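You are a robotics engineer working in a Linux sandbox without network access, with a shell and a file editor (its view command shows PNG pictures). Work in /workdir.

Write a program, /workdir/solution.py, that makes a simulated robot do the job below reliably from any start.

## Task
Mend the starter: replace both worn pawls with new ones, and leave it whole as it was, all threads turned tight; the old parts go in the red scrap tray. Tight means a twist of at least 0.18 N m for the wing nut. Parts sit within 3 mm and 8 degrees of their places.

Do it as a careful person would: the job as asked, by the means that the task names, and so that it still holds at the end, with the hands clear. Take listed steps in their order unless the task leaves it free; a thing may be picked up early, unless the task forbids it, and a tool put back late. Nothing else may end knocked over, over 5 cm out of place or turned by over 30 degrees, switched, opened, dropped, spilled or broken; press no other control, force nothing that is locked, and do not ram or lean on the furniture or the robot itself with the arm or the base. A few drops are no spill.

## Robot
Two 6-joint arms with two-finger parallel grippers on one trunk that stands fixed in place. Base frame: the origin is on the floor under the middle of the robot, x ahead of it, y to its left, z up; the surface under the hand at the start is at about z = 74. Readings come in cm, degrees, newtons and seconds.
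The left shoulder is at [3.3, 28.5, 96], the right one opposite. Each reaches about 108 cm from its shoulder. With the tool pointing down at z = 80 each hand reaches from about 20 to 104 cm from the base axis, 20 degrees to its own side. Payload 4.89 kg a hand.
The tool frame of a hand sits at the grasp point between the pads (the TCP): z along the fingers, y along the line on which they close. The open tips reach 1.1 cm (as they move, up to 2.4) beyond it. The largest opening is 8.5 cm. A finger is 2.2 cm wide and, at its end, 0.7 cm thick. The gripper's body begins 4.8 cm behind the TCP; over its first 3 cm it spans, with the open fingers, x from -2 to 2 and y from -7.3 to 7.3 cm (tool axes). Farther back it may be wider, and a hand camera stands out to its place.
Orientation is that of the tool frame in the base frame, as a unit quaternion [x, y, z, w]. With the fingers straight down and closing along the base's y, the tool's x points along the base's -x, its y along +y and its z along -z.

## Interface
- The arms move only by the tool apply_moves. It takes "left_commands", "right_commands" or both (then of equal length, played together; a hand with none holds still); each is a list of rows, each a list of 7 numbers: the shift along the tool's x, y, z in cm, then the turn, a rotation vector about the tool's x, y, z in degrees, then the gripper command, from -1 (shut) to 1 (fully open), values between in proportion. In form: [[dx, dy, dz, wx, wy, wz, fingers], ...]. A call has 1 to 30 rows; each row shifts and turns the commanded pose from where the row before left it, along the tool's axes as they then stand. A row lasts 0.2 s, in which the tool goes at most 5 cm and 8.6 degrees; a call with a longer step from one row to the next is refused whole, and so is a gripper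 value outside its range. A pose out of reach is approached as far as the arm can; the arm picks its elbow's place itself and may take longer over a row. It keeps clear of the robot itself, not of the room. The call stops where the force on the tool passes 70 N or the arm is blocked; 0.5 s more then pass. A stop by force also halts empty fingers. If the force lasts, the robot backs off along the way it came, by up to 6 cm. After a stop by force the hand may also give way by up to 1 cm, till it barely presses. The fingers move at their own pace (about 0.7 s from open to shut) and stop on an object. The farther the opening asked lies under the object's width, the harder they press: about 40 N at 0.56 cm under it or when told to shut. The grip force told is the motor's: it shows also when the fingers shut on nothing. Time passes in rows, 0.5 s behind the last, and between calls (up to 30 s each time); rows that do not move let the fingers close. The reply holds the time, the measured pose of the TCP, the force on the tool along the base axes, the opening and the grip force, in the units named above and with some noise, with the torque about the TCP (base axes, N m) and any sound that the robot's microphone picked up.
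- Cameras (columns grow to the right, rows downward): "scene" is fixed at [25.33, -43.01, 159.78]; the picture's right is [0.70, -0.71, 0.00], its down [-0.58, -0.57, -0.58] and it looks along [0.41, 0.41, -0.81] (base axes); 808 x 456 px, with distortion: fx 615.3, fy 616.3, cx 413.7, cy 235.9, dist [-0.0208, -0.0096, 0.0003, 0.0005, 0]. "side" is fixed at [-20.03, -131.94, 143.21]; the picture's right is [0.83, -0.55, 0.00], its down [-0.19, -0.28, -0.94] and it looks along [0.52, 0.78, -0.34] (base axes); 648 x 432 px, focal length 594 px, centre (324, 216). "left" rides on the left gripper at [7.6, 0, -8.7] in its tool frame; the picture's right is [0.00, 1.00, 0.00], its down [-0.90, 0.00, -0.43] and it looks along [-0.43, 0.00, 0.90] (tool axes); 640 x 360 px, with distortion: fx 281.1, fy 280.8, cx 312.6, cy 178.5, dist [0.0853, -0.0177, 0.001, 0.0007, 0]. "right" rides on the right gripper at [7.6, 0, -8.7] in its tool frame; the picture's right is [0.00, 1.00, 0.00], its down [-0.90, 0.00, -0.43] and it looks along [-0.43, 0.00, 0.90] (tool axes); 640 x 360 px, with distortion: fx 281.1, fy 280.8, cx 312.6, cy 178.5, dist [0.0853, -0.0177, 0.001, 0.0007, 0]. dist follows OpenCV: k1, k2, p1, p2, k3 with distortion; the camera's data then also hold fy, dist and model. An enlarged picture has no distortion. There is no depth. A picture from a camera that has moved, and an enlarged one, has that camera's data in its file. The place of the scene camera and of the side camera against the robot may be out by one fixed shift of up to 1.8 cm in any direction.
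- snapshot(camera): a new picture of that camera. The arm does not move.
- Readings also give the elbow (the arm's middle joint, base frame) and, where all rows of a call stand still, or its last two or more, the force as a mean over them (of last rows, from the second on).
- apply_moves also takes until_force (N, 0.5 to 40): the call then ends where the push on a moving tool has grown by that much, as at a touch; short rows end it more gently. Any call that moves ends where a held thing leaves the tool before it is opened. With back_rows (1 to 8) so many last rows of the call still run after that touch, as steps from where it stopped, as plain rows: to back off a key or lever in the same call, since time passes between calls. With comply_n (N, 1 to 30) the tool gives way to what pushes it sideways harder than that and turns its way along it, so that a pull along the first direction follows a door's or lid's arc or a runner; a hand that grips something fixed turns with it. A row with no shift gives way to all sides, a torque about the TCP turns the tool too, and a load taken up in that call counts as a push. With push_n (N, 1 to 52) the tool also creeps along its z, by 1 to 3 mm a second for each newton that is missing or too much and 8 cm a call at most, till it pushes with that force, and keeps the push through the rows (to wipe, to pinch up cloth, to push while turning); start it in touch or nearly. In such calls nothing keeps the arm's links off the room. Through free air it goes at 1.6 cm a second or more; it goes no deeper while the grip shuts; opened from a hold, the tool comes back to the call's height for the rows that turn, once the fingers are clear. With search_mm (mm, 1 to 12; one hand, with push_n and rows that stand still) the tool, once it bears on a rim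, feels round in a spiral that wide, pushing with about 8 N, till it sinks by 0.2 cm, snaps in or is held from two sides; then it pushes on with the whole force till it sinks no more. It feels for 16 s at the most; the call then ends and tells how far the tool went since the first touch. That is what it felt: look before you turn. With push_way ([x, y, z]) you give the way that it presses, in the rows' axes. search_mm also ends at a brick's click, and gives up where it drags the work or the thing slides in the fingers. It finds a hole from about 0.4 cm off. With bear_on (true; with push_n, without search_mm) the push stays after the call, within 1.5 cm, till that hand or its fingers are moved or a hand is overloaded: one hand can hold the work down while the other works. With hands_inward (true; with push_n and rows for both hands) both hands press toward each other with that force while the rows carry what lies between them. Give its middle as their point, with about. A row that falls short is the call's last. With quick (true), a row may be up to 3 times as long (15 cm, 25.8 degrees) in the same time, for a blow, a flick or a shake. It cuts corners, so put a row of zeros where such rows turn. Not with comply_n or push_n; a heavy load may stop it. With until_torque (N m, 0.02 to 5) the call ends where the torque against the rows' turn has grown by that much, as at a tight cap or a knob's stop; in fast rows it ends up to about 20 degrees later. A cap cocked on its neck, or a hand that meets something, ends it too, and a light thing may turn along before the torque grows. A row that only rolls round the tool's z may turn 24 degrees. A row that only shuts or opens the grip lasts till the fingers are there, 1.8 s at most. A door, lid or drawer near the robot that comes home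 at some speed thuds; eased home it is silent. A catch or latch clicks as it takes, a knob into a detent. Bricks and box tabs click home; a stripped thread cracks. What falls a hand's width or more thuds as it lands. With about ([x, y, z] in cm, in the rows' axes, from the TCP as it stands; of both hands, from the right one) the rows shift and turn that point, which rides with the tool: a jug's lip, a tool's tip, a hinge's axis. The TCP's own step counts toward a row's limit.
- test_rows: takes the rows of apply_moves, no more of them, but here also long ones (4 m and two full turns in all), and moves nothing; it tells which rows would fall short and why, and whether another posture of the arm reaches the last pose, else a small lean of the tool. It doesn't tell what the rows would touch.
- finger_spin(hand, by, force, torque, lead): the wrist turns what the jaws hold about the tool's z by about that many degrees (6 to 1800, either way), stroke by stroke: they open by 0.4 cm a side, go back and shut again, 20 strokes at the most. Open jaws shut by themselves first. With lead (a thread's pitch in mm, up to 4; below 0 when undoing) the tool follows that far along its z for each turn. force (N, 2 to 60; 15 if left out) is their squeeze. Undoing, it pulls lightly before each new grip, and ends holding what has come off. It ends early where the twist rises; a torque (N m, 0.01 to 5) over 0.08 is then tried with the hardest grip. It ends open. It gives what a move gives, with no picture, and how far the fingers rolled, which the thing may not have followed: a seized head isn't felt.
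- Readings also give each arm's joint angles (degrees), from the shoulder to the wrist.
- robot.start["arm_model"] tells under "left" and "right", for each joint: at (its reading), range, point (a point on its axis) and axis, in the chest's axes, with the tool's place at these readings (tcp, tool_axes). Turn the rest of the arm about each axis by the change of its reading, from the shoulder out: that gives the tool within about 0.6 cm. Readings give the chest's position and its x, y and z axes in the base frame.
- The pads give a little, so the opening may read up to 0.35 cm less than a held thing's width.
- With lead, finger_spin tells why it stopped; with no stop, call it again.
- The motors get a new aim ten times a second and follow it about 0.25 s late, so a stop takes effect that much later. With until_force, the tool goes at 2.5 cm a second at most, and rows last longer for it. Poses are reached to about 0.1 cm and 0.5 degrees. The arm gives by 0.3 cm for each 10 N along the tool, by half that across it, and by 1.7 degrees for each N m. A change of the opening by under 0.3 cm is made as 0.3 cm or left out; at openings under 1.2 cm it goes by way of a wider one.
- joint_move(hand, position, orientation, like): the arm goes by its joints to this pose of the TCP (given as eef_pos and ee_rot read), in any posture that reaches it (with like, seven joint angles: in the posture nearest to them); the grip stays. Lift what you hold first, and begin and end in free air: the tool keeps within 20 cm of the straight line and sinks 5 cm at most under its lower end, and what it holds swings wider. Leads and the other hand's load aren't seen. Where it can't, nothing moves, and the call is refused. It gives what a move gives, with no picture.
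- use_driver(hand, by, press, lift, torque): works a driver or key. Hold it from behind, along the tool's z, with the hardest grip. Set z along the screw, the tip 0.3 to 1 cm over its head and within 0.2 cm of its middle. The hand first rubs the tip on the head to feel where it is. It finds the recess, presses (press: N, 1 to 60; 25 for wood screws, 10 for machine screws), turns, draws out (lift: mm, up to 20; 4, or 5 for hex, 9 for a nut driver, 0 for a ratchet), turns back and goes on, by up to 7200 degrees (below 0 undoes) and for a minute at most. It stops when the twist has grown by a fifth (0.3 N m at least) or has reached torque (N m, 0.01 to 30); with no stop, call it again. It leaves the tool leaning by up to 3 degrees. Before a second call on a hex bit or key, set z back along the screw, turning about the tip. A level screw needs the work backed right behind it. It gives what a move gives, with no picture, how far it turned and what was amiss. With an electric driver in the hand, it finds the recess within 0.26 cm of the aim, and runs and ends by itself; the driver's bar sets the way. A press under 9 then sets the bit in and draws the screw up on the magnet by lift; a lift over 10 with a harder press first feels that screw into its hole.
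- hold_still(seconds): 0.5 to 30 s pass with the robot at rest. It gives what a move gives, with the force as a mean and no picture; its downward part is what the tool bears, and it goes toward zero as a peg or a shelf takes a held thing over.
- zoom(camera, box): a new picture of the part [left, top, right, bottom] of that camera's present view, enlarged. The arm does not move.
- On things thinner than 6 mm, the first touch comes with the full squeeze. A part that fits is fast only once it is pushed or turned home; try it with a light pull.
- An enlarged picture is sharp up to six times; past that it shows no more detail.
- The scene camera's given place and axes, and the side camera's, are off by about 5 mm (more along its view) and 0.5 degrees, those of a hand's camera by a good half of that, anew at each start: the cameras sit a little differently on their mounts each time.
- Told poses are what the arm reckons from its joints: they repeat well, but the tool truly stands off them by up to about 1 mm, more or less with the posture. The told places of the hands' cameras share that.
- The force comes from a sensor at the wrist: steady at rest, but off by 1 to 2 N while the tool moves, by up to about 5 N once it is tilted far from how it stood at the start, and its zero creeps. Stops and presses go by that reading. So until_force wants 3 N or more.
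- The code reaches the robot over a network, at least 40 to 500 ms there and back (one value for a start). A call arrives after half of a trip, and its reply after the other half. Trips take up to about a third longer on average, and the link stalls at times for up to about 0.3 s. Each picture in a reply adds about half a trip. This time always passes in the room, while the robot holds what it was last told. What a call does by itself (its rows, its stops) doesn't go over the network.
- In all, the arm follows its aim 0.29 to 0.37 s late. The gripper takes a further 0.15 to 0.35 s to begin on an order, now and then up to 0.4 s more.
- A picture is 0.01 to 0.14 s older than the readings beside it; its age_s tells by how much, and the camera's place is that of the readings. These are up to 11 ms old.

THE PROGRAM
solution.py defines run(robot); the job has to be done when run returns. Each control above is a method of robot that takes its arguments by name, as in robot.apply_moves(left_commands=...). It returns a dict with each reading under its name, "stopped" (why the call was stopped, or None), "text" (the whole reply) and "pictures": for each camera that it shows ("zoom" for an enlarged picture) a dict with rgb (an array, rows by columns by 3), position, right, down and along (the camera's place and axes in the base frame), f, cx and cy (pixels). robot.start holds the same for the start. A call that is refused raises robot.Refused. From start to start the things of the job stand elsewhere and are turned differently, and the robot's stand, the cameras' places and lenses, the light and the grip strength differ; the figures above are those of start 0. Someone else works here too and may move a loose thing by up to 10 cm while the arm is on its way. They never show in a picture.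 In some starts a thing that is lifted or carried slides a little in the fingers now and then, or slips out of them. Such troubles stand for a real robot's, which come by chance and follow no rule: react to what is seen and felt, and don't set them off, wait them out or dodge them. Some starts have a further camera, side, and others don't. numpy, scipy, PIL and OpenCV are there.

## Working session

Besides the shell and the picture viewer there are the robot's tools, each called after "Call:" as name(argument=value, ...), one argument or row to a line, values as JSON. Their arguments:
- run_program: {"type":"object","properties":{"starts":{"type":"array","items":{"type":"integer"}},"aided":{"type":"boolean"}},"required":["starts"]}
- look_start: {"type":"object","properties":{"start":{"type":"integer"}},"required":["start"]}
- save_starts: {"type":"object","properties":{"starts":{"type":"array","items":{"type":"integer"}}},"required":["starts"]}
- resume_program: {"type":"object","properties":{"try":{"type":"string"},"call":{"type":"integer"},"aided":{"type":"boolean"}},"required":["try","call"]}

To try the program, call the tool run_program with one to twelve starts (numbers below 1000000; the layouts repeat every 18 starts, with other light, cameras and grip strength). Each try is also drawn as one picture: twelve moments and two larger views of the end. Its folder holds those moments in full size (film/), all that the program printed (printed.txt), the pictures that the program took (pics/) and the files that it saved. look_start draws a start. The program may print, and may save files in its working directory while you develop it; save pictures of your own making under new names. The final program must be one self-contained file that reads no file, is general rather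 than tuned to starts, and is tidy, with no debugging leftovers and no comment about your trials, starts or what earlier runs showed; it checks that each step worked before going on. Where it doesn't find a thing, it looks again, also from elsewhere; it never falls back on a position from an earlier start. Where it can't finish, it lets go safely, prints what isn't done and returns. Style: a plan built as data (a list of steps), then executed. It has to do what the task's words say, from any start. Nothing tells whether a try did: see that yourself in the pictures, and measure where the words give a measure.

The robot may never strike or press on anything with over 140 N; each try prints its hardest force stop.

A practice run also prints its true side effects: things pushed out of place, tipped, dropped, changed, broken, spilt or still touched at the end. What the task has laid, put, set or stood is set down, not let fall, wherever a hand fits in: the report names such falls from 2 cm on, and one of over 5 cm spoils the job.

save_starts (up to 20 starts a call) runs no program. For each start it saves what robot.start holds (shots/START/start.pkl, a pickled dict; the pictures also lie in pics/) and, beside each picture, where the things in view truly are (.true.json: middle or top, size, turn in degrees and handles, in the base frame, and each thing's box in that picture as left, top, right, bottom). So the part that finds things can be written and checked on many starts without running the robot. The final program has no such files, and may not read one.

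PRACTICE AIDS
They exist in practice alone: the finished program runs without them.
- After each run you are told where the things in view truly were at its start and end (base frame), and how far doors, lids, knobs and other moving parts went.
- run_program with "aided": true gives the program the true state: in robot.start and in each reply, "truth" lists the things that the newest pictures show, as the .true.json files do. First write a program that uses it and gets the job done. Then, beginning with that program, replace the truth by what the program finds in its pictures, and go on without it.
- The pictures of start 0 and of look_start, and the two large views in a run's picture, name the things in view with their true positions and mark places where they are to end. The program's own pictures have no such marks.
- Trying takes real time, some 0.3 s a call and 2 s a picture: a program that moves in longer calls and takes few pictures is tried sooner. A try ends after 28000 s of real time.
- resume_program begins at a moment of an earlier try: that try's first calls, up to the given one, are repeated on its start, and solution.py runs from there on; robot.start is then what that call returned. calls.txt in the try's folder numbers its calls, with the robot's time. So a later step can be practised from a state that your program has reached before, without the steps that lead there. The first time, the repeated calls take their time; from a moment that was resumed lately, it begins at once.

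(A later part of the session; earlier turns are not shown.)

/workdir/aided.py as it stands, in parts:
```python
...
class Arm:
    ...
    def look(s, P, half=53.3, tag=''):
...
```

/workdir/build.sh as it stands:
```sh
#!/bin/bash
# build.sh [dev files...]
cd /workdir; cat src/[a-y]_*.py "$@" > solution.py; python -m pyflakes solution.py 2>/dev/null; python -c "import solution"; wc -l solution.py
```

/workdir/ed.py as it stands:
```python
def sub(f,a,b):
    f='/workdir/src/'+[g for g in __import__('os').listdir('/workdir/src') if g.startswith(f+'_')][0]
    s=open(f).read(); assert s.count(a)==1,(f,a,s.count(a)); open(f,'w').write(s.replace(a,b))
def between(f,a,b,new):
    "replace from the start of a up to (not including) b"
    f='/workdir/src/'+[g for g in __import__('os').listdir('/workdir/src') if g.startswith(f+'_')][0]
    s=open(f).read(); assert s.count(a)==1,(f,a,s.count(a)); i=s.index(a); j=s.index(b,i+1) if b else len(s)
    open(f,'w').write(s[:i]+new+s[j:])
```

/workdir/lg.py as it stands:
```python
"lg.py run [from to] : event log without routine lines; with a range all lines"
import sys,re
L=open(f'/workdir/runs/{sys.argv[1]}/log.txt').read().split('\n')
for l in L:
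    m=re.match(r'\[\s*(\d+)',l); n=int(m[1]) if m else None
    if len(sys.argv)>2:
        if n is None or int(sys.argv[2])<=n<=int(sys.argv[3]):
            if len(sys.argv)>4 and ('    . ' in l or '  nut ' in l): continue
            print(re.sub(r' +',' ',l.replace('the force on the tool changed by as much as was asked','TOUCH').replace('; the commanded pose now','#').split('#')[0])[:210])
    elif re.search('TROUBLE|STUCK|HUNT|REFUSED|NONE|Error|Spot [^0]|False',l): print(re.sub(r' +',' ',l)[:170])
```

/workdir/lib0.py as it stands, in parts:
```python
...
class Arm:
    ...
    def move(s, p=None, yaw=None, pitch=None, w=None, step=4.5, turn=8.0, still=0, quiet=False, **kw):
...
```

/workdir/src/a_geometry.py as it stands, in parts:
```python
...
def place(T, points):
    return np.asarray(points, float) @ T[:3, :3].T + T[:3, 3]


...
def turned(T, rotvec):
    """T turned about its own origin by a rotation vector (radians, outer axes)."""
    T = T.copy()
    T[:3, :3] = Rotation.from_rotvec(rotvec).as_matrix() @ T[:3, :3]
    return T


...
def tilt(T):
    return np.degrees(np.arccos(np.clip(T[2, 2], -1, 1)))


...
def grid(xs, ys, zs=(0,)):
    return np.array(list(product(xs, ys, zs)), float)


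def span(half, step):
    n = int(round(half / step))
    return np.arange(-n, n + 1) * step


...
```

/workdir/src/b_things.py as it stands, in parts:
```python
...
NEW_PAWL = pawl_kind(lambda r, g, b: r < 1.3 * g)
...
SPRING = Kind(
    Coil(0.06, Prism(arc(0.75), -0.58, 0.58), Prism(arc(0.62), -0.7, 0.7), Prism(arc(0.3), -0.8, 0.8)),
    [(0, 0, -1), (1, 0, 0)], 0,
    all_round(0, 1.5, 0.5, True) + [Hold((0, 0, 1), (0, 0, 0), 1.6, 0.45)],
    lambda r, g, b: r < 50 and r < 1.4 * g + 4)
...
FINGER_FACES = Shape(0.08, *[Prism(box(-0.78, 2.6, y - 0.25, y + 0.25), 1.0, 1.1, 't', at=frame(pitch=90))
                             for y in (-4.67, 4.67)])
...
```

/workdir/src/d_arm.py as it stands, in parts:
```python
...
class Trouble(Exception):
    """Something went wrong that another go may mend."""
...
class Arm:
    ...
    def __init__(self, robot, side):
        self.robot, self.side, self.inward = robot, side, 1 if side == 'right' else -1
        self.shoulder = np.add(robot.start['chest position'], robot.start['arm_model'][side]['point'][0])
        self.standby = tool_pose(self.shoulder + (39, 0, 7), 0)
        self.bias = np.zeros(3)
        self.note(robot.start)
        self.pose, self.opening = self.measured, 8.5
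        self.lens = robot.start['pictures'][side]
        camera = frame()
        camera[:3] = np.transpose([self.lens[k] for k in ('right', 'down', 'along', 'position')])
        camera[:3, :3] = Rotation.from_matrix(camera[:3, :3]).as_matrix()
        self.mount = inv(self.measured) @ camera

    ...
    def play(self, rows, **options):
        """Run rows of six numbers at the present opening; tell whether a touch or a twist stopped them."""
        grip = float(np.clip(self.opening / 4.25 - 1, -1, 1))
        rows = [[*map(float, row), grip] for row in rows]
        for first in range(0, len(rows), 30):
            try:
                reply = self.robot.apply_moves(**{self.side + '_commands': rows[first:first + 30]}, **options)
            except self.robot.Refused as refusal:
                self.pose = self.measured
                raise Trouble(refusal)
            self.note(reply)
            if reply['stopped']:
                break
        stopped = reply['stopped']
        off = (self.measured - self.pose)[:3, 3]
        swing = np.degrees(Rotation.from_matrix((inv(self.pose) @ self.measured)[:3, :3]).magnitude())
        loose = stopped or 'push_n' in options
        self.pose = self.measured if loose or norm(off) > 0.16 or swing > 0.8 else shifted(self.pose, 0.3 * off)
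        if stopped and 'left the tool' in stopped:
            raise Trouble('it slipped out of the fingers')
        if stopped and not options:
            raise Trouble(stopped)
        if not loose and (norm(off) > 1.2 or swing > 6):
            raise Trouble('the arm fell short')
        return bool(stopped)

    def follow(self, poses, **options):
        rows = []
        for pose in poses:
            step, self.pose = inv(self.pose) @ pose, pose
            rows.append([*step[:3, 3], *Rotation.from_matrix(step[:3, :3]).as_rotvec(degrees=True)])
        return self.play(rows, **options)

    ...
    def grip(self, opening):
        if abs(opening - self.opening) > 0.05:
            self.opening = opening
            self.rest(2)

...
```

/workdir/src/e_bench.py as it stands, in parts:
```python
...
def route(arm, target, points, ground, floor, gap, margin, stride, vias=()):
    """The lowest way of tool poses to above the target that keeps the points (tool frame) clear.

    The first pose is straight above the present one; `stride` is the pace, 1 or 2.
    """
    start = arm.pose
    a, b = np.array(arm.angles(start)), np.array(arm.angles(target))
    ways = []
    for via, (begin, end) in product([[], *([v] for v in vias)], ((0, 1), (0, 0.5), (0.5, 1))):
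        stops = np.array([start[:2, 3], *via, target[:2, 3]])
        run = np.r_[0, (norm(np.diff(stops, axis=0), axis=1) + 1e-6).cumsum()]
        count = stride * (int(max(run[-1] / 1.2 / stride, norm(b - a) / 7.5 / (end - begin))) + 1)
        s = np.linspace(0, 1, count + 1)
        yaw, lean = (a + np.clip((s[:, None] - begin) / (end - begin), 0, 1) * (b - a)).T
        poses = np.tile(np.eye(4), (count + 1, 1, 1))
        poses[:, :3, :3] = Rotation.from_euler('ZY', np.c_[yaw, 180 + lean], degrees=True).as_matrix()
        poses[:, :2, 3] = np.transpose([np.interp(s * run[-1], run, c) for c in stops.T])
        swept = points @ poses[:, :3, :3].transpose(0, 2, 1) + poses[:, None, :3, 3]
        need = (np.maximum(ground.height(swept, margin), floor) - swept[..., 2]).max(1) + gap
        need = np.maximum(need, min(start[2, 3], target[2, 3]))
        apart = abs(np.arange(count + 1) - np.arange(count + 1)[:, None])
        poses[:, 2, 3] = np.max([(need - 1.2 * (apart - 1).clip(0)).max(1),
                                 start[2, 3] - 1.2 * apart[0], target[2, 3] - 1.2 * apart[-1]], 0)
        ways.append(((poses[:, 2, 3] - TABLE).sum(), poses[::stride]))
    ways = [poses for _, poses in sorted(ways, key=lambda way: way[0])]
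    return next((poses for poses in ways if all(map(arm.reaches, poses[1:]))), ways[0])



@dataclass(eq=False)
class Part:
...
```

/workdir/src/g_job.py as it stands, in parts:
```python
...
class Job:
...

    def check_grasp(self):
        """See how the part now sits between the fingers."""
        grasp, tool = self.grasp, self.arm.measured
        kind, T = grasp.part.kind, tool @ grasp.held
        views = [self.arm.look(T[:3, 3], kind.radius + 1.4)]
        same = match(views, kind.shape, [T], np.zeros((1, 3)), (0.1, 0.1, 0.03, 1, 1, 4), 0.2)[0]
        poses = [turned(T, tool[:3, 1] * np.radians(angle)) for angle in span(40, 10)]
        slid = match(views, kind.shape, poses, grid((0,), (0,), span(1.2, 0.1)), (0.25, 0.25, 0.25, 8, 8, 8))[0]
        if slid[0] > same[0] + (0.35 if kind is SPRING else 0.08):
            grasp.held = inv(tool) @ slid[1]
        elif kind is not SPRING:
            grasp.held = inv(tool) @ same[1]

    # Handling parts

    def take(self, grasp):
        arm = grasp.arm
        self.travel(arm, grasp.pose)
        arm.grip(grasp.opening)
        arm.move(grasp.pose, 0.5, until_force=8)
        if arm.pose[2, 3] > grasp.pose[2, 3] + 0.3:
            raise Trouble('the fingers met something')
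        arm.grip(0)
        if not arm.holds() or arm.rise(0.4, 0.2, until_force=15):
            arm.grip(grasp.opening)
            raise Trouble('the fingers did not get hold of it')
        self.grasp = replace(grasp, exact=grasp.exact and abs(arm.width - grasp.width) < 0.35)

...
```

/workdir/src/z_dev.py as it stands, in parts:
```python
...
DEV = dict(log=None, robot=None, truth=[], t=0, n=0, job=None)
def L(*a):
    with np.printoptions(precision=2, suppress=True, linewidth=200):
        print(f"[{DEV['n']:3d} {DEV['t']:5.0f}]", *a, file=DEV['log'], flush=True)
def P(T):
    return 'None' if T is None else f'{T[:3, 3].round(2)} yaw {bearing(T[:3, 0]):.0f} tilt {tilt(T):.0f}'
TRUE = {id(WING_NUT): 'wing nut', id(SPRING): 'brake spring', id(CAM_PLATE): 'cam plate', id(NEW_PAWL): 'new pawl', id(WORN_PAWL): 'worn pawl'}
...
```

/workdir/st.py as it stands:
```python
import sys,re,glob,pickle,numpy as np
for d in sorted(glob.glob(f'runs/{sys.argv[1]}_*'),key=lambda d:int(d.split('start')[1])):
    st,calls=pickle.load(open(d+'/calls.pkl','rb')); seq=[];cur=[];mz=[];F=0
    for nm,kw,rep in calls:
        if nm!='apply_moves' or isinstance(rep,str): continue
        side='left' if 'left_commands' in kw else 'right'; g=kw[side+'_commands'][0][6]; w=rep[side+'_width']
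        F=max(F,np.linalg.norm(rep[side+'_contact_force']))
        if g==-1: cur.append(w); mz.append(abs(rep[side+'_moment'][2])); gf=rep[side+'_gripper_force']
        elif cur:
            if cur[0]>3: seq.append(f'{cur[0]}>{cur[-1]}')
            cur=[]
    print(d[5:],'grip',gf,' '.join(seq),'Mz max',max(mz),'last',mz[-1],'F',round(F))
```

```bash
cd /workdir; cat > e2.py <<'E'
from ed import *
between('g','    def check_grasp','    # Handling parts','''    def check_grasp(self):
        """See how the part now sits between the fingers: it may have twisted, slid or tipped."""
        grasp, tool = self.grasp, self.arm.measured
        kind, T = grasp.part.kind, tool @ grasp.held
        grasp.exact = grasp.exact and abs(self.arm.width - grasp.width) < 0.15
        views = [self.arm.look(T[:3, 3], kind.radius + 1.4)]
        twisted, tipped = ([turned(T, axis * np.radians(angle)) for angle in angles]
                           for axis, angles in ((T[:3, 2], span(24, 6)), (tool[:3, 1], span(40, 10))))
        level = match(views, kind.shape, twisted, np.zeros((1, 3)), (0.1, 0.1, 0.03, 1, 1, 4), 0.2)[0]
        slid = match(views, kind.shape, tipped, grid((0,), (0,), span(1.2, 0.1)), (0.25, 0.25, 0.25, 8, 8, 8))[0]
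        if slid[0] > level[0] + (0.35 if kind is SPRING else 0.08):
            grasp.held = inv(tool) @ slid[1]
        elif kind is not SPRING:
            grasp.held = inv(tool) @ level[1]

''')
sub('g','replace(grasp, exact=grasp.exact and abs(arm.width','replace(grasp, width=arm.width, exact=grasp.exact and abs(arm.width')
sub('d','''        self.bias = np.zeros(3)
''','''        self.bias, self.headroom = np.zeros(3), 0.0
''')
sub('d','''        if stopped and not options:
            raise''','''        if stopped and not options:
            self.headroom += 1.5
            raise''')
sub('e','''swept[..., 2]).max(1) + gap
''','''swept[..., 2]).max(1) + gap + arm.headroom
''')
sub('e','''    The first pose is straight above the present one; `stride` is the pace, 1 or 2.
''','''    The first pose is straight above the present one; `stride` is the pace, 1 or 2.
    The gap grows with each bump that the arm has had.
''')
sub('e','''ways[0])



@dataclass''','''ways[0])


@dataclass''')
E
python e2.py
cat > src/z_inject.py <<'E'

# ---- dev: injected drops
import zlib
INJ = dict(rng=None, n=0, p=0.25)
_go = Arm.go
def go(arm, way):
    job = DEV['job']
    if INJ['rng'] is None:
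        INJ['rng'] = np.random.default_rng(zlib.crc32(DEV['robot'].start['pictures']['left']['rgb'].tobytes()) + SALT)
    rng = INJ['rng']
    if job and job.grasp and job.grasp.arm is arm and len(way) > 5 and INJ['n'] < 4 and rng.random() < INJ['p']:
        INJ['n'] += 1
        k = rng.integers(1, len(way) + 1)
        if way[0][2, 3] > arm.pose[2, 3] + 0.1: arm.move(way[0], 1.0)
        if k > 1: arm.follow(way[1:k])
        L('INJECT', TRUE[id(job.grasp.part.kind)], P(arm.measured @ job.grasp.held), 'from stud', (place(arm.measured, job.grasp.held[:3, 3]) - job.bench.stud).round(1))
        arm.grip(job.grasp.width + 0.8); arm.grip(0)
        raise Trouble('it slipped out of the fingers')
    return _go(arm, way)
Arm.go = go
SALT = 0
E
cat >> src/z_dev.py <<'E'
_match = match
def match(views, shape, poses, shifts, spread, slack=0.25, each=3):
    r = _match(views, shape, poses, shifts, spread, slack, each)
    if shape is NEW_PAWL.shape and r[0][0] > 0.7 and len(poses) > 100:
        L('   sides', len(views), [round(max([s for s, T in r if lo <= tilt(T) <= hi], default=0), 2) for lo, hi in ((0, 45), (45, 135), (135, 180))])
    if len(poses) == 9 and len(views) == 1 and shape is not FINGER_FACES: L('   ingrasp', round(r[0][0], 2))
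    return r
E
sed -i "s/TROUBLE|STUCK|HUNT/INJECT|TROUBLE|STUCK|HUNT/" lg.py
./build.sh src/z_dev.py
```

```text
1557 solution.py
```

Call:
run_program(
  starts=[5,7,8,9,12,13,15,16,17,4],
  aided=true,
)

```text
start 5: the program ran to its end; ended at 807 s after 414 calls; force stops 0; side effects: none; picture: runs/014_start5/film.png
truly, at the start (base frame, cm): new pawl middle [70.1, -3.0, 74.5], turned 146.0 degrees; new pawl middle [71.9, -8.8, 74.5], turned -32.0 degrees; cam plate middle [80.5, 10.0, 80.0], turned -90.0 degrees; brake spring middle [80.5, 10.0, 81.4], turned -90.0 degrees; wing nut middle [80.5, 10.0, 83.2], turned -90.0 degrees; worn pawl middle [81.5, 7.5, 78.8], turned -90.0 degrees; worn pawl middle [79.5, 12.5, 78.8], turned 90.0 degrees; red scrap tray top [70.6, 37.9, 74.4], turned -116.0 degrees; scrap tray middle [70.6, 37.9, 75.5], turned -116.0 degrees
truly, at the end (base frame, cm): new pawl middle [81.5, 7.5, 78.8], turned -91.0 degrees; new pawl middle [79.5, 12.5, 78.8], turned 90.0 degrees; cam plate middle [80.5, 10.0, 80.0], turned -28.0 degrees; brake spring middle [80.5, 10.0, 81.4], turned -34.0 degrees; wing nut middle [80.5, 10.0, 83.2], turned 107.0 degrees; worn pawl middle [70.6, 37.7, 74.9], turned 18.0 degrees; worn pawl middle [69.4, 35.0, 74.9], turned -120.0 degrees; red scrap tray top [70.6, 37.9, 74.4], turned -116.0 degrees; scrap tray middle [70.6, 37.9, 75.5], turned -116.0 degrees
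Done: new pawls fitted, worn pawls in the tray, wing nut tight.
calls 414 time 807.0 cpu 43

start 7: the program ran to its end; ended at 918 s after 477 calls; force stops 0; side effects: none; picture: runs/014_start7/film.png
truly, at the start (base frame, cm): new pawl middle [70.5, -22.2, 74.5], turned 171.0 degrees; new pawl middle [75.2, -45.2, 74.5], turned -164.0 degrees; cam plate middle [85.5, -10.0, 80.0], turned -90.0 degrees; brake spring middle [85.5, -10.0, 81.4], turned -90.0 degrees; wing nut middle [85.5, -10.0, 83.2], turned -90.0 degrees; worn pawl middle [86.5, -12.5, 78.8], turned -90.0 degrees; worn pawl middle [84.5, -7.5, 78.8], turned 90.0 degrees; red scrap tray top [99.2, 16.6, 74.4], turned -82.0 degrees
truly, at the end (base frame, cm): new pawl middle [84.4, -7.6, 78.8], turned 90.0 degrees; new pawl middle [86.5, -12.5, 78.8], turned -89.0 degrees; cam plate middle [85.5, -10.0, 80.0], turned -28.0 degrees; brake spring middle [85.5, -10.0, 81.4], turned -29.0 degrees; wing nut middle [85.5, -10.0, 83.2], turned 133.0 degrees; worn pawl middle [99.2, 16.5, 74.9], turned -177.0 degrees; worn pawl middle [102.2, 15.3, 74.9], turned 177.0 degrees; red scrap tray top [99.2, 16.6, 74.4], turned -82.0 degrees
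Done: new pawls fitted, worn pawls in the tray, wing nut tight.
calls 477 time 917.8 cpu 66

start 8: the program ran to its end; ended at 749 s after 392 calls; force stops 0; side effects: none; picture: runs/014_start8/film.png
truly, at the start (base frame, cm): new pawl middle [73.4, -27.4, 74.5], turned -16.0 degrees; new pawl middle [62.8, -7.6, 74.5], turned -144.0 degrees; cam plate middle [80.5, -10.0, 80.0], turned -90.0 degrees; brake spring middle [80.5, -10.0, 81.4], turned -90.0 degrees; wing nut middle [80.5, -10.0, 83.2], turned -90.0 degrees; worn pawl middle [81.5, -12.5, 78.8], turned -90.0 degrees; worn pawl middle [79.5, -7.5, 78.8], turned 90.0 degrees; red scrap tray top [80.9, 23.3, 74.4], turned -114.0 degrees; scrap tray middle [80.9, 23.3, 75.5], turned -114.0 degrees
truly, at the end (base frame, cm): new pawl middle [81.5, -12.5, 78.8], turned -89.0 degrees; new pawl middle [79.5, -7.5, 78.8], turned 90.0 degrees; cam plate middle [80.5, -10.0, 80.0], turned -37.0 degrees; brake spring middle [80.4, -10.0, 81.4], turned -33.0 degrees; wing nut middle [80.5, -10.0, 83.2], turned 136.0 degrees; worn pawl middle [79.7, 20.6, 74.9], turned -138.0 degrees; worn pawl middle [81.5, 24.7, 74.9], turned -128.0 degrees; red scrap tray top [80.9, 23.3, 74.4], turned -114.0 degrees
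Done: new pawls fitted, worn pawls in the tray, wing nut tight.
calls 392 time 749.3 cpu 44

start 9: the program ran to its end; ended at 923 s after 476 calls; force stops 0; side effects: none; picture: runs/014_start9/film.png
truly, at the start (base frame, cm): new pawl middle [59.4, -20.0, 74.5], turned 121.0 degrees; new pawl middle [43.5, -17.2, 74.5], turned 85.0 degrees; cam plate middle [65.5, -5.0, 80.0], turned -90.0 degrees; brake spring middle [65.5, -5.0, 81.4], turned -90.0 degrees; wing nut middle [65.5, -5.0, 83.2], turned -90.0 degrees; worn pawl middle [66.5, -7.5, 78.8], turned -90.0 degrees; worn pawl middle [64.5, -2.5, 78.8], turned 90.0 degrees; red scrap tray top [79.3, 14.7, 74.4], turned -76.0 degrees; leaflet middle [91.5, -18.4, 87.3], turned -99.0 degrees; scrap tray middle [79.3, 14.7, 75.5], turned -76.0 degrees
truly, at the end (base frame, cm): new pawl middle [66.5, -7.4, 78.8], turned -89.0 degrees; new pawl middle [64.4, -2.5, 78.8], turned 91.0 degrees; cam plate middle [65.5, -5.0, 80.0], turned -40.0 degrees; brake spring middle [65.4, -5.1, 81.4], turned 13.0 degrees; wing nut middle [65.5, -5.0, 83.2], turned 145.0 degrees; worn pawl middle [79.5, 14.6, 74.9], turned -1.0 degrees; worn pawl middle [78.6, 17.5, 74.9], turned 128.0 degrees; red scrap tray top [79.3, 14.7, 74.4], turned -76.0 degrees
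take off the wing nut: something lies where it was to go
fit the second new pawl: it slipped out of the fingers
put on the spring: it slipped out of the fingers
Done: new pawls fitted, worn pawls in the tray, wing nut tight.
calls 476 time 922.5 cpu 53

start 12: the program ran to its end; ended at 797 s after 408 calls; force stops 0; side effects: none; picture: runs/014_start12/film.png
truly, at the start (base frame, cm): new pawl middle [57.2, -15.8, 74.5], turned 53.0 degrees; new pawl middle [59.0, -32.8, 74.5], turned -112.0 degrees; cam plate middle [65.5, 0.0, 80.0], turned -90.0 degrees; brake spring middle [65.5, 0.0, 81.4], turned -90.0 degrees; wing nut middle [65.5, 0.0, 83.2], turned -90.0 degrees; worn pawl middle [66.5, -2.5, 78.8], turned -90.0 degrees; worn pawl middle [64.5, 2.5, 78.8], turned 90.0 degrees; red scrap tray top [59.2, 25.5, 74.4], turned -63.0 degrees; scrap tray middle [59.2, 25.5, 75.5], turned -63.0 degrees
truly, at the end (base frame, cm): new pawl middle [66.6, -2.5, 78.8], turned -90.0 degrees; new pawl middle [64.5, 2.5, 78.8], turned 89.0 degrees; cam plate middle [65.5, 0.0, 80.0], turned -41.0 degrees; brake spring middle [65.6, 0.1, 81.4], turned -40.0 degrees; wing nut middle [65.5, 0.0, 83.2], turned 144.0 degrees; worn pawl middle [59.1, 25.5, 74.9], turned 7.0 degrees; worn pawl middle [57.7, 28.1, 74.9], turned 145.0 degrees; red scrap tray top [59.2, 25.5, 74.4], turned -63.0 degrees; scrap tray middle [59.2, 25.5, 75.5], turned -63.0 degrees
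Done: new pawls fitted, worn pawls in the tray, wing nut tight.
calls 408 time 796.6 cpu 45

start 13: the program ran to its end; ended at 901 s after 481 calls; force stops 0; side effects: none; picture: runs/014_start13/film.png
truly, at the start (base frame, cm): new pawl middle [64.5, -4.7, 74.5], turned 140.0 degrees; new pawl middle [52.6, -3.8, 74.5], turned 19.0 degrees; cam plate middle [65.5, 10.0, 80.0], turned -90.0 degrees; brake spring middle [65.5, 10.0, 81.4], turned -90.0 degrees; wing nut middle [65.5, 10.0, 83.2], turned -90.0 degrees; worn pawl middle [66.5, 7.5, 78.8], turned -90.0 degrees; worn pawl middle [64.5, 12.5, 78.8], turned 90.0 degrees; red scrap tray top [59.8, 38.1, 74.4], turned -78.0 degrees; scrap tray middle [59.8, 38.1, 75.5], turned -78.0 degrees
truly, at the end (base frame, cm): new pawl middle [64.5, 12.5, 78.8], turned 89.0 degrees; new pawl middle [66.5, 7.5, 78.8], turned -89.0 degrees; cam plate middle [65.5, 10.0, 80.0], turned -31.0 degrees; brake spring middle [65.5, 10.0, 81.4], turned -36.0 degrees; wing nut middle [65.5, 10.0, 83.2], turned 107.0 degrees; worn pawl middle [59.8, 38.1, 74.9], turned 21.0 degrees; worn pawl middle [57.5, 37.6, 74.9], turned -160.0 degrees; red scrap tray top [59.8, 38.1, 74.4], turned -78.0 degrees; scrap tray middle [59.8, 38.1, 75.5], turned -78.0 degrees
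take off the cam plate: it slipped out of the fingers
screw the wing nut on tight: it slipped out of the fingers
screw the wing nut on tight: it slipped out of the fingers
Done: new pawls fitted, worn pawls in the tray, wing nut tight.
calls 481 time 900.6 cpu 55

start 15: the program ran to its end; ended at 1000 s after 529 calls; force stops 0; side effects: none; picture: runs/014_start15/film.png
truly, at the start (base frame, cm): new pawl middle [76.1, 1.2, 74.5], turned -8.0 degrees; new pawl middle [55.7, -14.2, 74.5], turned -121.0 degrees; cam plate middle [65.5, 10.0, 80.0], turned -90.0 degrees; brake spring middle [65.5, 10.0, 81.4], turned -90.0 degrees; wing nut middle [65.5, 10.0, 83.2], turned -90.0 degrees; worn pawl middle [66.5, 7.5, 78.8], turned -90.0 degrees; worn pawl middle [64.5, 12.5, 78.8], turned 90.0 degrees; red scrap tray top [70.7, 36.7, 74.4], turned -74.0 degrees; scrap tray middle [70.7, 36.7, 75.5], turned -74.0 degrees
truly, at the end (base frame, cm): new pawl middle [64.5, 12.5, 78.8], turned 91.0 degrees; new pawl middle [66.5, 7.5, 78.8], turned -90.0 degrees; cam plate middle [65.5, 10.0, 80.0], turned -31.0 degrees; brake spring middle [65.5, 10.0, 81.4], turned -35.0 degrees; wing nut middle [65.5, 10.0, 83.2], turned 104.0 degrees; worn pawl middle [70.6, 36.6, 74.9], turned 18.0 degrees; worn pawl middle [69.8, 39.5, 74.9], turned -71.0 degrees; red scrap tray top [70.7, 36.7, 74.4], turned -74.0 degrees; scrap tray middle [70.7, 36.7, 75.5], turned -74.0 degrees
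Done: new pawls fitted, worn pawls in the tray, wing nut tight.
calls 529 time 1000.4 cpu 99

start 16: the program ran to its end; ended at 814 s after 398 calls; force stops 0; side effects: none; picture: runs/014_start16/film.png
truly, at the start (base frame, cm): new pawl middle [61.8, -2.2, 74.5], turned -28.0 degrees; new pawl middle [62.2, -15.3, 74.5], turned 88.0 degrees; cam plate middle [75.5, 5.0, 80.0], turned -90.0 degrees; brake spring middle [75.5, 5.0, 81.4], turned -90.0 degrees; wing nut middle [75.5, 5.0, 83.2], turned -90.0 degrees; worn pawl middle [76.5, 2.5, 78.8], turned -90.0 degrees; worn pawl middle [74.5, 7.5, 78.8], turned 90.0 degrees; red scrap tray top [75.8, 25.2, 74.4], turned -111.0 degrees; scrap tray middle [75.8, 25.2, 75.5], turned -111.0 degrees
truly, at the end (base frame, cm): new pawl middle [74.4, 7.5, 78.8], turned 91.0 degrees; new pawl middle [76.6, 2.5, 78.8], turned -90.0 degrees; cam plate middle [75.5, 5.0, 80.0], turned -33.0 degrees; brake spring middle [75.4, 5.0, 81.4], turned -34.0 degrees; wing nut middle [75.5, 5.0, 83.2], turned 104.0 degrees; worn pawl middle [77.0, 28.0, 74.9], turned 55.0 degrees; red scrap tray top [75.8, 25.2, 74.4], turned -111.0 degrees
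Done: new pawls fitted, worn pawls in the tray, wing nut tight.
calls 398 time 814.1 cpu 45

start 17: the program ran to its end; ended at 948 s after 456 calls; force stops 0; side effects: none; picture: runs/014_start17/film.png
truly, at the start (base frame, cm): new pawl middle [65.9, -13.3, 74.5], turned -130.0 degrees; new pawl middle [82.5, -18.3, 74.5], turned -158.0 degrees; cam plate middle [75.5, 5.0, 80.0], turned -90.0 degrees; brake spring middle [75.5, 5.0, 81.4], turned -90.0 degrees; wing nut middle [75.5, 5.0, 83.2], turned -90.0 degrees; worn pawl middle [76.5, 2.5, 78.8], turned -90.0 degrees; worn pawl middle [74.5, 7.5, 78.8], turned 90.0 degrees; red scrap tray top [73.5, 33.3, 74.4], turned -110.0 degrees; scrap tray middle [73.5, 33.3, 75.5], turned -110.0 degrees
truly, at the end (base frame, cm): new pawl middle [76.6, 2.5, 78.8], turned -90.0 degrees; new pawl middle [74.5, 7.5, 78.8], turned 90.0 degrees; cam plate middle [75.5, 5.0, 80.0], turned -33.0 degrees; brake spring middle [75.6, 5.0, 81.4], turned -25.0 degrees; wing nut middle [75.5, 5.0, 83.2], turned 102.0 degrees; worn pawl middle [73.5, 33.2, 74.9], turned 14.0 degrees; worn pawl middle [72.4, 30.4, 74.9], turned -123.0 degrees; red scrap tray top [73.5, 33.3, 74.4], turned -110.0 degrees; scrap tray middle [73.5, 33.3, 75.5], turned -110.0 degrees
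screw the wing nut on tight: it slipped out of the fingers
Done: new pawls fitted, worn pawls in the tray, wing nut tight.
calls 456 time 947.5 cpu 56

start 4: the program ran to its end; ended at 869 s after 418 calls; force stops 0; side effects: none; picture: runs/014_start4/film.png
truly, at the start (base frame, cm): new pawl middle [68.1, -16.7, 74.5], turned 172.0 degrees; new pawl middle [78.1, -19.9, 74.5], turned -7.0 degrees; cam plate middle [75.5, 0.0, 80.0], turned -90.0 degrees; brake spring middle [75.5, 0.0, 81.4], turned -90.0 degrees; wing nut middle [75.5, 0.0, 83.2], turned -90.0 degrees; worn pawl middle [76.5, -2.5, 78.8], turned -90.0 degrees; worn pawl middle [74.5, 2.5, 78.8], turned 90.0 degrees; red scrap tray top [74.6, 24.5, 74.4], turned -60.0 degrees; scrap tray middle [74.6, 24.5, 75.5], turned -60.0 degrees
truly, at the end (base frame, cm): new pawl middle [76.5, -2.5, 78.8], turned -90.0 degrees; new pawl middle [74.5, 2.5, 78.8], turned 90.0 degrees; cam plate middle [75.5, 0.0, 80.0], turned -38.0 degrees; brake spring middle [75.5, -0.1, 81.4], turned -40.0 degrees; wing nut middle [75.5, 0.0, 83.2], turned 145.0 degrees; worn pawl middle [74.6, 24.4, 74.9], turned 7.0 degrees; worn pawl middle [75.9, 21.9, 74.9], turned 140.0 degrees; red scrap tray top [74.6, 24.5, 74.4], turned -60.0 degrees; scrap tray middle [74.6, 24.5, 75.5], turned -60.0 degrees
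Done: new pawls fitted, worn pawls in the tray, wing nut tight.
calls 418 time 868.9 cpu 43
```

```bash
cd /workdir; python st.py 014; for s in 4 5 7 8 9 12 13 15 16 17; do echo "-- $s"; python lg.py 014_start$s; done; grep -h "sides" runs/014_*/log.txt | cut -c12- | sort | uniq -c | sort -k4 | tail -70 | tr '\n' ' ' | sed 's/  */ /g; s/sides//g'
```

```text
014_start4 grip 22.1 3.4>3.4 3.4>3.4 3.4>3.4 3.4>3.4 Mz max 0.34 last 0.25 F 5
014_start5 grip 26.8 3.41>3.41 3.41>3.41 3.41>3.37 3.41>3.37 Mz max 0.4 last 0.25 F 6
014_start7 grip 26.8 3.4>3.4 3.4>3.4 3.4>3.4 3.4>3.4 3.4>3.4 3.4>3.4 Mz max 0.4 last 0.24 F 5
014_start8 grip 45.1 3.39>3.39 3.39>3.39 3.39>3.39 3.39>3.36 Mz max 0.39 last 0.24 F 6
014_start9 grip 25.9 3.4>3.4 3.4>3.36 3.4>3.4 3.4>0.0 3.2>3.2 3.4>3.36 Mz max 0.35 last 0.24 F 4
014_start12 grip 21.2 3.4>3.4 3.4>3.4 3.4>3.4 3.4>3.4 Mz max 0.44 last 0.24 F 4
014_start13 grip 24.4 3.4>3.4 3.4>3.4 3.4>3.4 3.4>3.4 6.28>6.12 3.96>0.0 Mz max 0.36 last 0.24 F 5
014_start15 grip 27.9 3.39>3.39 3.39>3.39 3.36>3.36 3.39>3.39 3.39>3.39 Mz max 0.41 last 0.24 F 5
014_start16 grip 37.5 3.4>3.4 3.4>3.4 3.4>3.4 3.4>3.4 Mz max 0.38 last 0.25 F 4
014_start17 grip 23.9 3.39>3.39 3.39>3.39 3.39>3.39 3.39>3.39 Mz max 0.46 last 0.27 F 4
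-- 4
-- 5
-- 7
[233 451] HUNT worn pawl [101.82 15.37 75.19]
-- 8
-- 9
[125 228] TROUBLE something lies where it was to go
[250 493] TROUBLE it slipped out of the fingers
[261 508] CHOOSE right Spot 65 w 3.39 4.49 tool [ 44.62 -15.45 76.52] [-99.37 -0. ] held [-0.5 -0. 1.94] False
[326 636] TROUBLE it slipped out of the fingers
[333 645] HUNT brake spring [ 65.6 -11.42 78.3 ]
-- 12
[262 497] HUNT cam plate [49.53 7.49 74.63]
-- 13
[156 285] TROUBLE it slipped out of the fingers
[163 294] HUNT cam plate [59.9 12.79 78.8 ]
[237 437] HUNT new pawl [64.65 -4.69 74.55]
[270 510] CHOOSE left Spot 0 w 6.35 7.45 tool [54.88 15.44 76.25] [ 1.56 -0. ] held [-0.35 -0. 0.73] False
[331 620] TROUBLE it slipped out of the fingers
[338 629] HUNT wing nut [57.55 10.3 75.7 ]
[346 641] CHOOSE left Spot 65 w 4.0 5.1 tool [50.46 11.26 76.59] [-21.45 -25. ] held [-0.16 -0. 2.04] False
[353 656] TROUBLE it slipped out of the fingers
-- 15
[240 442] CHOOSE left Spot 65 w 1.25 2.35 tool [ 54.96 -13.43 76.76] [-44.16 -25. ] held [-0.1 -0. 2.48] False
[258 477] CHOOSE left Spot 65 w 3.39 4.49 tool [55.23 -8.66 76.63] [ 54.71 -25. ] held [-0.33 -0.03 2.49] True
[295 557] HUNT new pawl [ 54.88 -13.35 75.65]
-- 16
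-- 17
[330 675] TROUBLE it slipped out of the fingers
[341 692] CHOOSE left NONE
[347 708] CHOOSE right Spot 0 w 1.5 2.2 tool [66.08 4.04 77.8 ] [53.11 -0. ] held [-0.9 -0. 1.66] False
 1  1 [np.float64(0.88), np.float64(0.4), np.float64(0.73)] 1  1 [np.float64(0.88), np.float64(0.43), np.float64(0.68)] 1  2 [np.float64(0.88), np.float64(0.43), np.float64(0.75)] 1  1 [np.float64(0.88), np.float64(0.53), np.float64(0.77)] 1  1 [np.float64(0.89), np.float64(0.4), np.float64(0.69)] 1  2 [np.float64(0.89), np.float64(0.44), np.float64(0.73)] 1  1 [np.float64(0.89), np.float64(0.47), np.float64(0.7)] 1  2 [np.float64(0.9), np.float64(0.44), np.float64(0.74)] 1  1 [np.float64(0.9), np.float64(0.47), np.float64(0.65)] 1  1 [np.float64(0.9), np.float64(0.47), np.float64(0.68)] 1  2 [np.float64(0.9), np.float64(0.51), np.float64(0.74)] 1  1 [np.float64(0.9), np.float64(0.51), np.float64(0.81)] 1  1 [np.float64(0.9), np.float64(0.53), np.float64(0.8)] 1  1 [np.float64(0.91), np.float64(0.4), np.float64(0.75)] 1  1 [np.float64(0.91), np.float64(0.47), np.float64(0.71)] 1  2 [np.float64(0.92), np.float64(0.39), np.float64(0.24)] 1  2 [np.float64(0.92), np.float64(0.4), np.float64(0.77)] 1  2 [np.float64(0.92), np.float64(0.4), np.float64(0.79)] 1  2 [np.float64(0.92), np.float64(0.44), np.float64(0.78)] 1  2 [np.float64(0.93), np.float64(0.41), np.float64(0.61)] 1  1 [np.float64(0.93), np.float64(0.46), np.float64(0.73)] 1  1 [np.float64(0.93), np.float64(0.48), np.float64(0.74)] 1  1 [np.float64(0.93), np.float64(0.49), np.float64(0.68)] 1  2 [np.float64(0.93), np.float64(0.54), np.float64(0.82)] 1  2 [np.float64(0.94), np.float64(0.43), np.float64(0.61)] 1  1 [np.float64(0.94), np.float64(0.47), np.float64(0.73)] 1  1 [np.float64(0.94), np.float64(0.51), np.float64(0.71)] 1  2 [np.float64(0.94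), np.float64(0.54), np.float64(0.8)] 1  2 [np.float64(0.95), np.float64(0.26), np.float64(0.76)] 1  2 [np.float64(0.95), np.float64(0.26), np.float64(0.82)] 1  2 [np.float64(0.95), np.float64(0.27), np.float64(0.77)] 1  2 [np.float64(0.95), np.float64(0.37), np.float64(0.82)] 1  2 [np.float64(0.95), np.float64(0.48), np.float64(0.77)] 1  2 [np.float64(0.95), np.float64(0.51), np.float64(0.78)] 1  2 [np.float64(0.95), np.float64(0.52), np.float64(0.83)] 1  2 [np.float64(0.96), np.float64(0.32), 0] 1  2 [np.float64(0.96), np.float64(0.39), np.float64(0.8)] 1  2 [np.float64(0.96), np.float64(0.42), np.float64(0.8)] 1  2 [np.float64(0.96), np.float64(0.44), np.float64(0.22)] 1  2 [np.float64(0.96), np.float64(0.48), np.float64(0.77)] 1  2 [np.float64(0.96), np.float64(0.49), np.float64(0.82)] 1  2 [np.float64(0.96), np.float64(0.53), np.float64(0.74)] 1  2 [np.float64(0.97), np.float64(0.43), np.float64(0.72)] 1  2 [np.float64(0.97), np.float64(0.46), np.float64(0.81)] 1  2 [np.float64(0.97), np.float64(0.48), np.float64(0.75)] 1  2 [np.float64(0.97), np.float64(0.48), np.float64(0.76)] 1  2 [np.float64(0.97), np.float64(0.48), np.float64(0.78)] 1  2 [np.float64(0.97), np.float64(0.48), np.float64(0.8)] 1  2 [np.float64(0.97), np.float64(0.48), np.float64(0.82)] 1  2 [np.float64(0.97), np.float64(0.49), np.float64(0.74)] 1  2 [np.float64(0.97), np.float64(0.5), 0] 1  2 [np.float64(0.97), np.float64(0.51), np.float64(0.78)] 1  2 [np.float64(0.98), np.float64(0.38), np.float64(0.78)] 1  2 [np.float64(0.98), np.float64(0.45), np.float64(0.72)] 1  2 [np.float64(0.98), np.float64(0.45), np.float64(0.8)] 1  2 [np.float64(0.98), np.float64(0.46), np.float64(0.8)] 1  2 [np.float64(0.98), np.float64(0.47), np.float64(0.77)] 1  2 [np.float64(0.98), np.float64(0.48), np.float64(0.8)]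 1  2 [np.float64(0.98), np.float64(0.49), np.float64(0.83)] 1  2 [np.float64(0.98), np.float64(0.5), np.float64(0.59)] 1  2 [np.float64(0.98), np.float64(0.5), np.float64(0.75)] 1  2 [np.float64(0.98), np.float64(0.51), np.float64(0.78)] 1  2 [np.float64(0.98), np.float64(0.55), np.float64(0.75)] 1  2 [np.float64(0.98), np.float64(0.58), np.float64(0.83)] 1  1 [np.float64(0.99), np.float64(0.41), np.float64(0.79)] 1  2 [np.float64(0.99), np.float64(0.45), np.float64(0.79)] 1  1 [np.float64(0.99), np.float64(0.49), np.float64(0.76)] 1  2 [np.float64(0.99), np.float64(0.52), np.float64(0.73)] 1  2 [np.float64(0.99), np.float64(0.53), np.float64(0.73)] 1  2 [np.float64(1.0), np.float64(0.54), np.float64(0.76)] 
```

View /workdir/runs/014_start16/film.png

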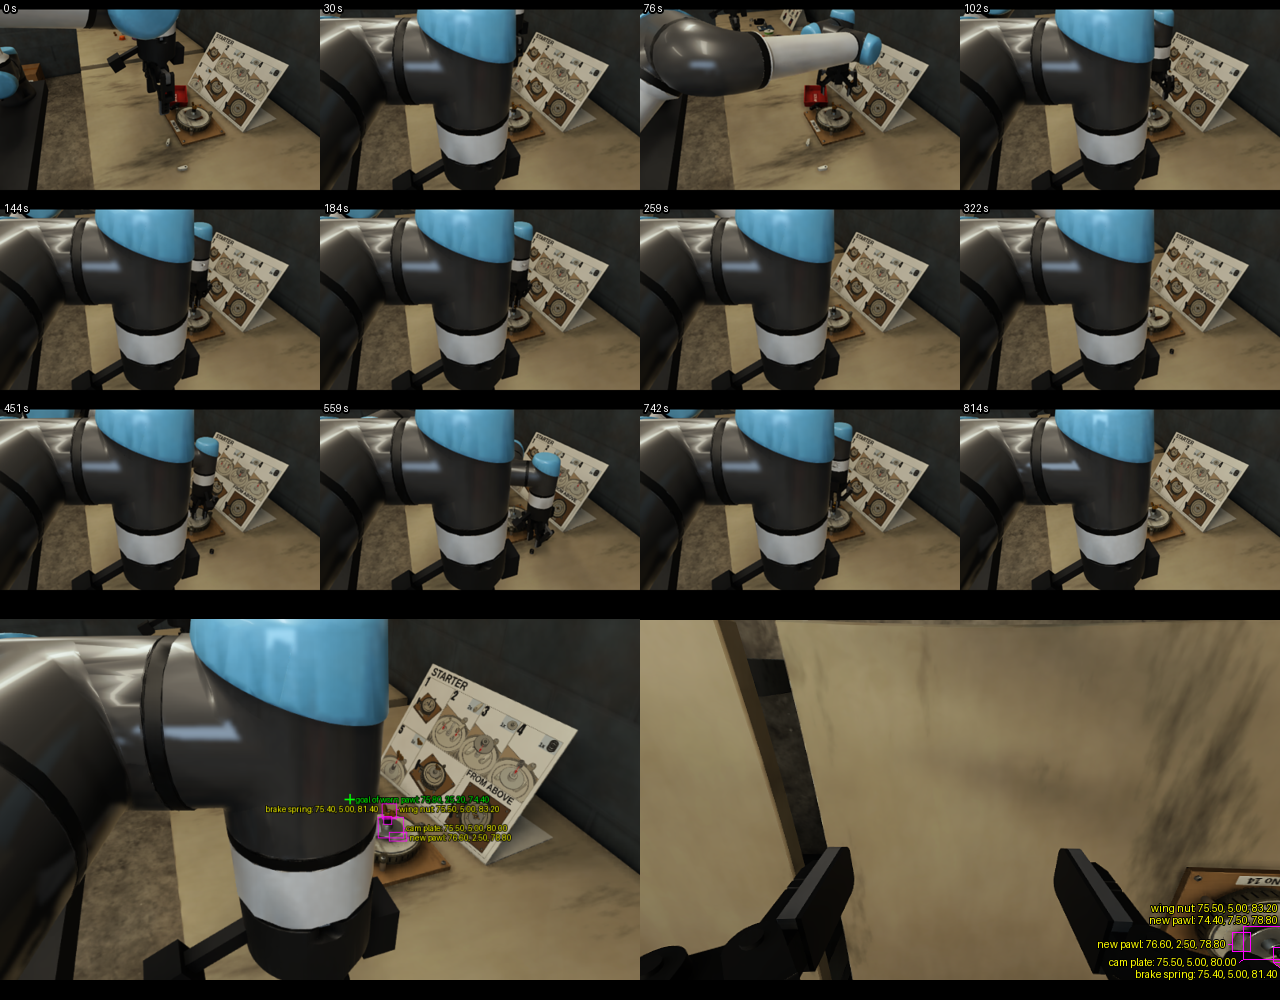

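```bash
cd /workdir; sed -i 's/\[round(max(\[s for s, T in r if lo <= tilt(T) <= hi\], default=0), 2)/[round(float(max([s for s, T in r if lo <= tilt(T) <= hi], default=0)), 2)/' src/z_dev.py; python lg.py 014_start16 185 215 x | grep worn; echo; python lg.py 014_start9 120 132; echo; python lg.py 014_start15 232 320 x | grep -v sides | cut -c1-190
```

```text
[193 373] identify worn pawl 2 at [75.8 25.2 74.9] 0.93 [75.85 25.15 74.95] yaw 97 tilt 0 | true [75.8, 25.2, 74.9] yaw 97.0 tilt 0 err [ 0.05 -0.05 0.05]
[193 373] ===== scrap the second worn pawl
[197 380] identify worn pawl 2 at [74.5 7.5 78.8] 0.81 [74.5 7.46 78.74] yaw 180 tilt 0 | true [74.5, 7.5, 78.8] yaw 180.0 tilt 0 err [-0. -0.04 -0.06]
[212 413] identify worn pawl 2 at [77. 28. 74.9] 0.92 [76.97 27.94 74.96] yaw 144 tilt 0 | true [77.0, 28.0, 74.9] yaw 145.0 tilt 0 err [-0.03 -0.06 0.06]

[120 217] . r 2 [65.53, -4.94, 85.8] q7 109.7 w 1.48 F [2.8, 0.3, 0.0] Mz -0.01 
[121 220] . r 10 [65.51, -4.99, 85.81] q7 -70.7 w 1.48 F [1.6, -1.9, 0.2] Mz 0.0 
[122 222] . r 6 {'until_force': 4} [65.49, -4.98, 86.36] q7 -70.6 w 1.48 F [0.5, 0.3, -0.3] Mz -0.01 
[123 223] . r 1 [65.48, -4.96, 86.7] q7 -70.6 w 1.48 F [0.3, 0.5, -0.8] Mz -0.02 
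[124 227] . r 14 [49.46, -4.36, 78.11] q7 -30.0 w 1.44 F [1.2, 0.6, 1.1] Mz -0.01 
[125 228] . r 14 {'until_force': 4} [49.48, -4.33, 78.31] q7 -30.0 w 0.4 F [0.8, 0.4, 1.3] Mz 0.0 ["stopped in row 1 (right hand): TOUCH
[125 228] lowered 1.63
[125 228] TROUBLE something lies where it was to go
[126 229] . r 2 [49.49, -4.32, 78.31] q7 -30.0 w 0.4 F [0.7, 0.4, 0.3] Mz 0.0 
[127 230] . r 2 [49.48, -4.33, 80.82] q7 -30.0 w 0.4 F [0.3, -0.1, 0.1] Mz 0.0 
[128 232] . r 2 [49.47, -4.32, 80.81] q7 -29.5 w 2.6 F [0.5, 0.3, -0.8] Mz -0.01 
[129 233] . r 2 [49.49, -4.31, 81.09] q7 -40.0 w 2.6 F [1.0, 1.4, 0.0] Mz 0.0 
[131 237] . r 11 [49.48, -4.29, 81.09] q7 40.6 w 2.6 F [0.2, 0.7, 0.0] Mz -0.01 
[132 237] identify wing nut 2 at [49.5 -4.4 74.6] 0.88 [50.11 -3.63 75.02] yaw 47 tilt 0 | true [50.1, -3.6, 75.0] yaw 47.0 tilt 0 err [ 0.01 -0.03 0.02]
[132 237] ===== take off the spring


[236 432] identify worn pawl 2 at [69.8 39.5 75. ] 0.98 [69.83 39.43 74.94] yaw 18 tilt 0 | true [69.8, 39.5, 74.9] yaw 19.0 tilt 0 err [ 0.03 -0.07 0.04]
[236 432] ===== fit the first new pawl
[240 442] identify new pawl 2 at [ 55.7 -14.3 74.5] 0.61 [ 55.57 -14.44 74.55] yaw -44 tilt 180 | true [55.7, -14.2, 74.5] yaw -31.0 tilt 0 err [-0.13 -0.24 0.05]
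[240 442] CHOOSE left Spot 65 w 1.25 2.35 tool [ 54.96 -13.43 76.76] [-44.16 -25. ] held [-0.1 -0. 2.48] False
[248 462] lowered 0.06
[254 472] identify new pawl 2 at [54. -6.1 75.7] 0.92 [55.99 -7.58 74.52] yaw 145 tilt 90 | true [56.0, -7.5, 74.5] yaw 235.0 tilt 90 err [-0.01 -0.08 0.02]
[258 477] identify new pawl 2 at [56. -7.6 74.5] 0.94 [56.03 -7.57 74.51] yaw 145 tilt 90 | true [56.0, -7.5, 74.5] yaw 235.0 tilt 90 err [ 0.03 -0.07 0.01]
[258 477] CHOOSE left Spot 65 w 3.39 4.49 tool [55.23 -8.66 76.63] [ 54.71 -25. ] held [-0.33 -0.03 2.49] True
[267 501] lowered 0.01
[273 511] identify new pawl 2 at [54. -6. 74.6] 0.94 [53.97 -5.98 74.55] yaw -58 tilt 0 | true [54.0, -5.9, 74.5] yaw -57.0 tilt 0 err [-0.03 -0.08 0.05]
[273 511] CHOOSE left Seat w 3.39 4.49 tool [53.83 -6.09 76.68] [22.48 -0. ] held [-0.18 0.04 2.12] True
[279 524] held was [-0.18 0.04 2.12] yaw -100 tilt 180
[280 524] ingrasp 0.72
[280 524] ingrasp 0.77
[280 524] held [-0.22 0.04 2.12] yaw -101 tilt 180 lean 0 | true [66.6, 7.5, 84.2] yaw 0.0 tilt 0 err [ 0.04 -0.02 0.04]
[283 534] lowered 0.9
[285 541] lowered -0.04
[291 551] identify new pawl 2 at [66.5 7.4 78.7] 0.88 [66.47 7.44 78.73] yaw -1 tilt 0 | true [66.5, 7.5, 78.8] yaw 0.0 tilt 0 err [-0.03 -0.06 -0.07]
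[291 551] ===== fit the second new pawl
[295 557] identify new pawl 2 at [ 54.9 -13.3 75.6] 0.05 [ 56.9 -10.49 74.58] yaw 21 tilt 90 | true [66.5, 7.5, 78.8] yaw 0.0 tilt 0 err [ -9.6 -17.99 -4.22]
[295 557] HUNT new pawl [ 54.88 -13.35 75.65]
[299 568] identify new pawl 1 at [49.2 2.1 74.6] 0.38 [49.75 3.87 74.55] yaw 71 tilt 0 | true [66.5, 7.5, 78.8] yaw 0.0 tilt 0 err [-16.75 -3.63 -4.25]
[300 568] identify new pawl 1 at [49.5 9.2 74.6] 0.25 [50.48 9.46 76.51] yaw 77 tilt 90 | true [66.5, 7.5, 78.8] yaw 0.0 tilt 0 err [-16.02 1.96 -2.29]
[301 568] identify new pawl 1 at [56.3 5.9 74.6] 0.4 [57.85 7.27 78.22] yaw 91 tilt 90 | true [66.5, 7.5, 78.8] yaw 0.0 tilt 0 err [-8.65 -0.23 -0.58]
[302 568] identify new pawl 1 at [59.9 -8.3 74.6] 0.22 [62.7 -6.38 74.58] yaw -147 tilt 90 | true [66.5, 7.5, 78.8] yaw 0.0 tilt 0 err [ -3.8 -13.88 -4.22]
[305 576] identify new pawl 1 at [55.8 2.3 74.6] 0.24 [55.83 1.22 74.51] yaw -78 tilt 104 | true [66.5, 7.5, 78.8] yaw 0.0 tilt 0 err [-10.67 -6.28 -4.29]
[306 576] identify new pawl 1 at [73.3 24.9 74.6] 0.41 [76.22 21.9 74.58] yaw 44 tilt 90 | true [66.5, 7.5, 78.8] yaw 0.0 tilt 0 err [ 9.72 14.4 -4.22]
[307 576] identify new pawl 1 at [48.9 2.4 74.6] 0.41 [50.01 4.05 74.55] yaw 57 tilt 180 | true [66.5, 7.5, 78.8] yaw 0.0 tilt 0 err [-16.49 -3.45 -4.25]
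[310 582] identify new pawl 1 at [63.8 0.4 74.6] 0.57 [60.65 1.06 78.28] yaw 66 tilt 90 | true [66.5, 7.5, 78.8] yaw 0.0 tilt 0 err [-5.85 -6.44 -0.52]
[311 582] identify new pawl 1 at [59.9 -8.3 74.6] 0.24 [62.91 -8.65 74.55] yaw -93 tilt 180 | true [76.1, 1.2, 74.5] yaw 82.0 tilt 0 err [-13.19 -9.85 0.05]
[316 595] identify new pawl 2 at [60.6 1.1 78.3] 0.29 [60.6 3.71 78.21] yaw 123 tilt 90 | true [66.5, 7.5, 78.8] yaw 0.0 tilt 0 err [-5.9 -3.79 -0.59]
[320 604] identify new pawl 1 at [72.3 24.9 74.6] 0.18 [72.68 25.81 74.55] yaw -171 tilt 0 | true [66.5, 7.5, 78.8] yaw 0.0 tilt 0 err [ 6.18 18.31 -4.25]
```

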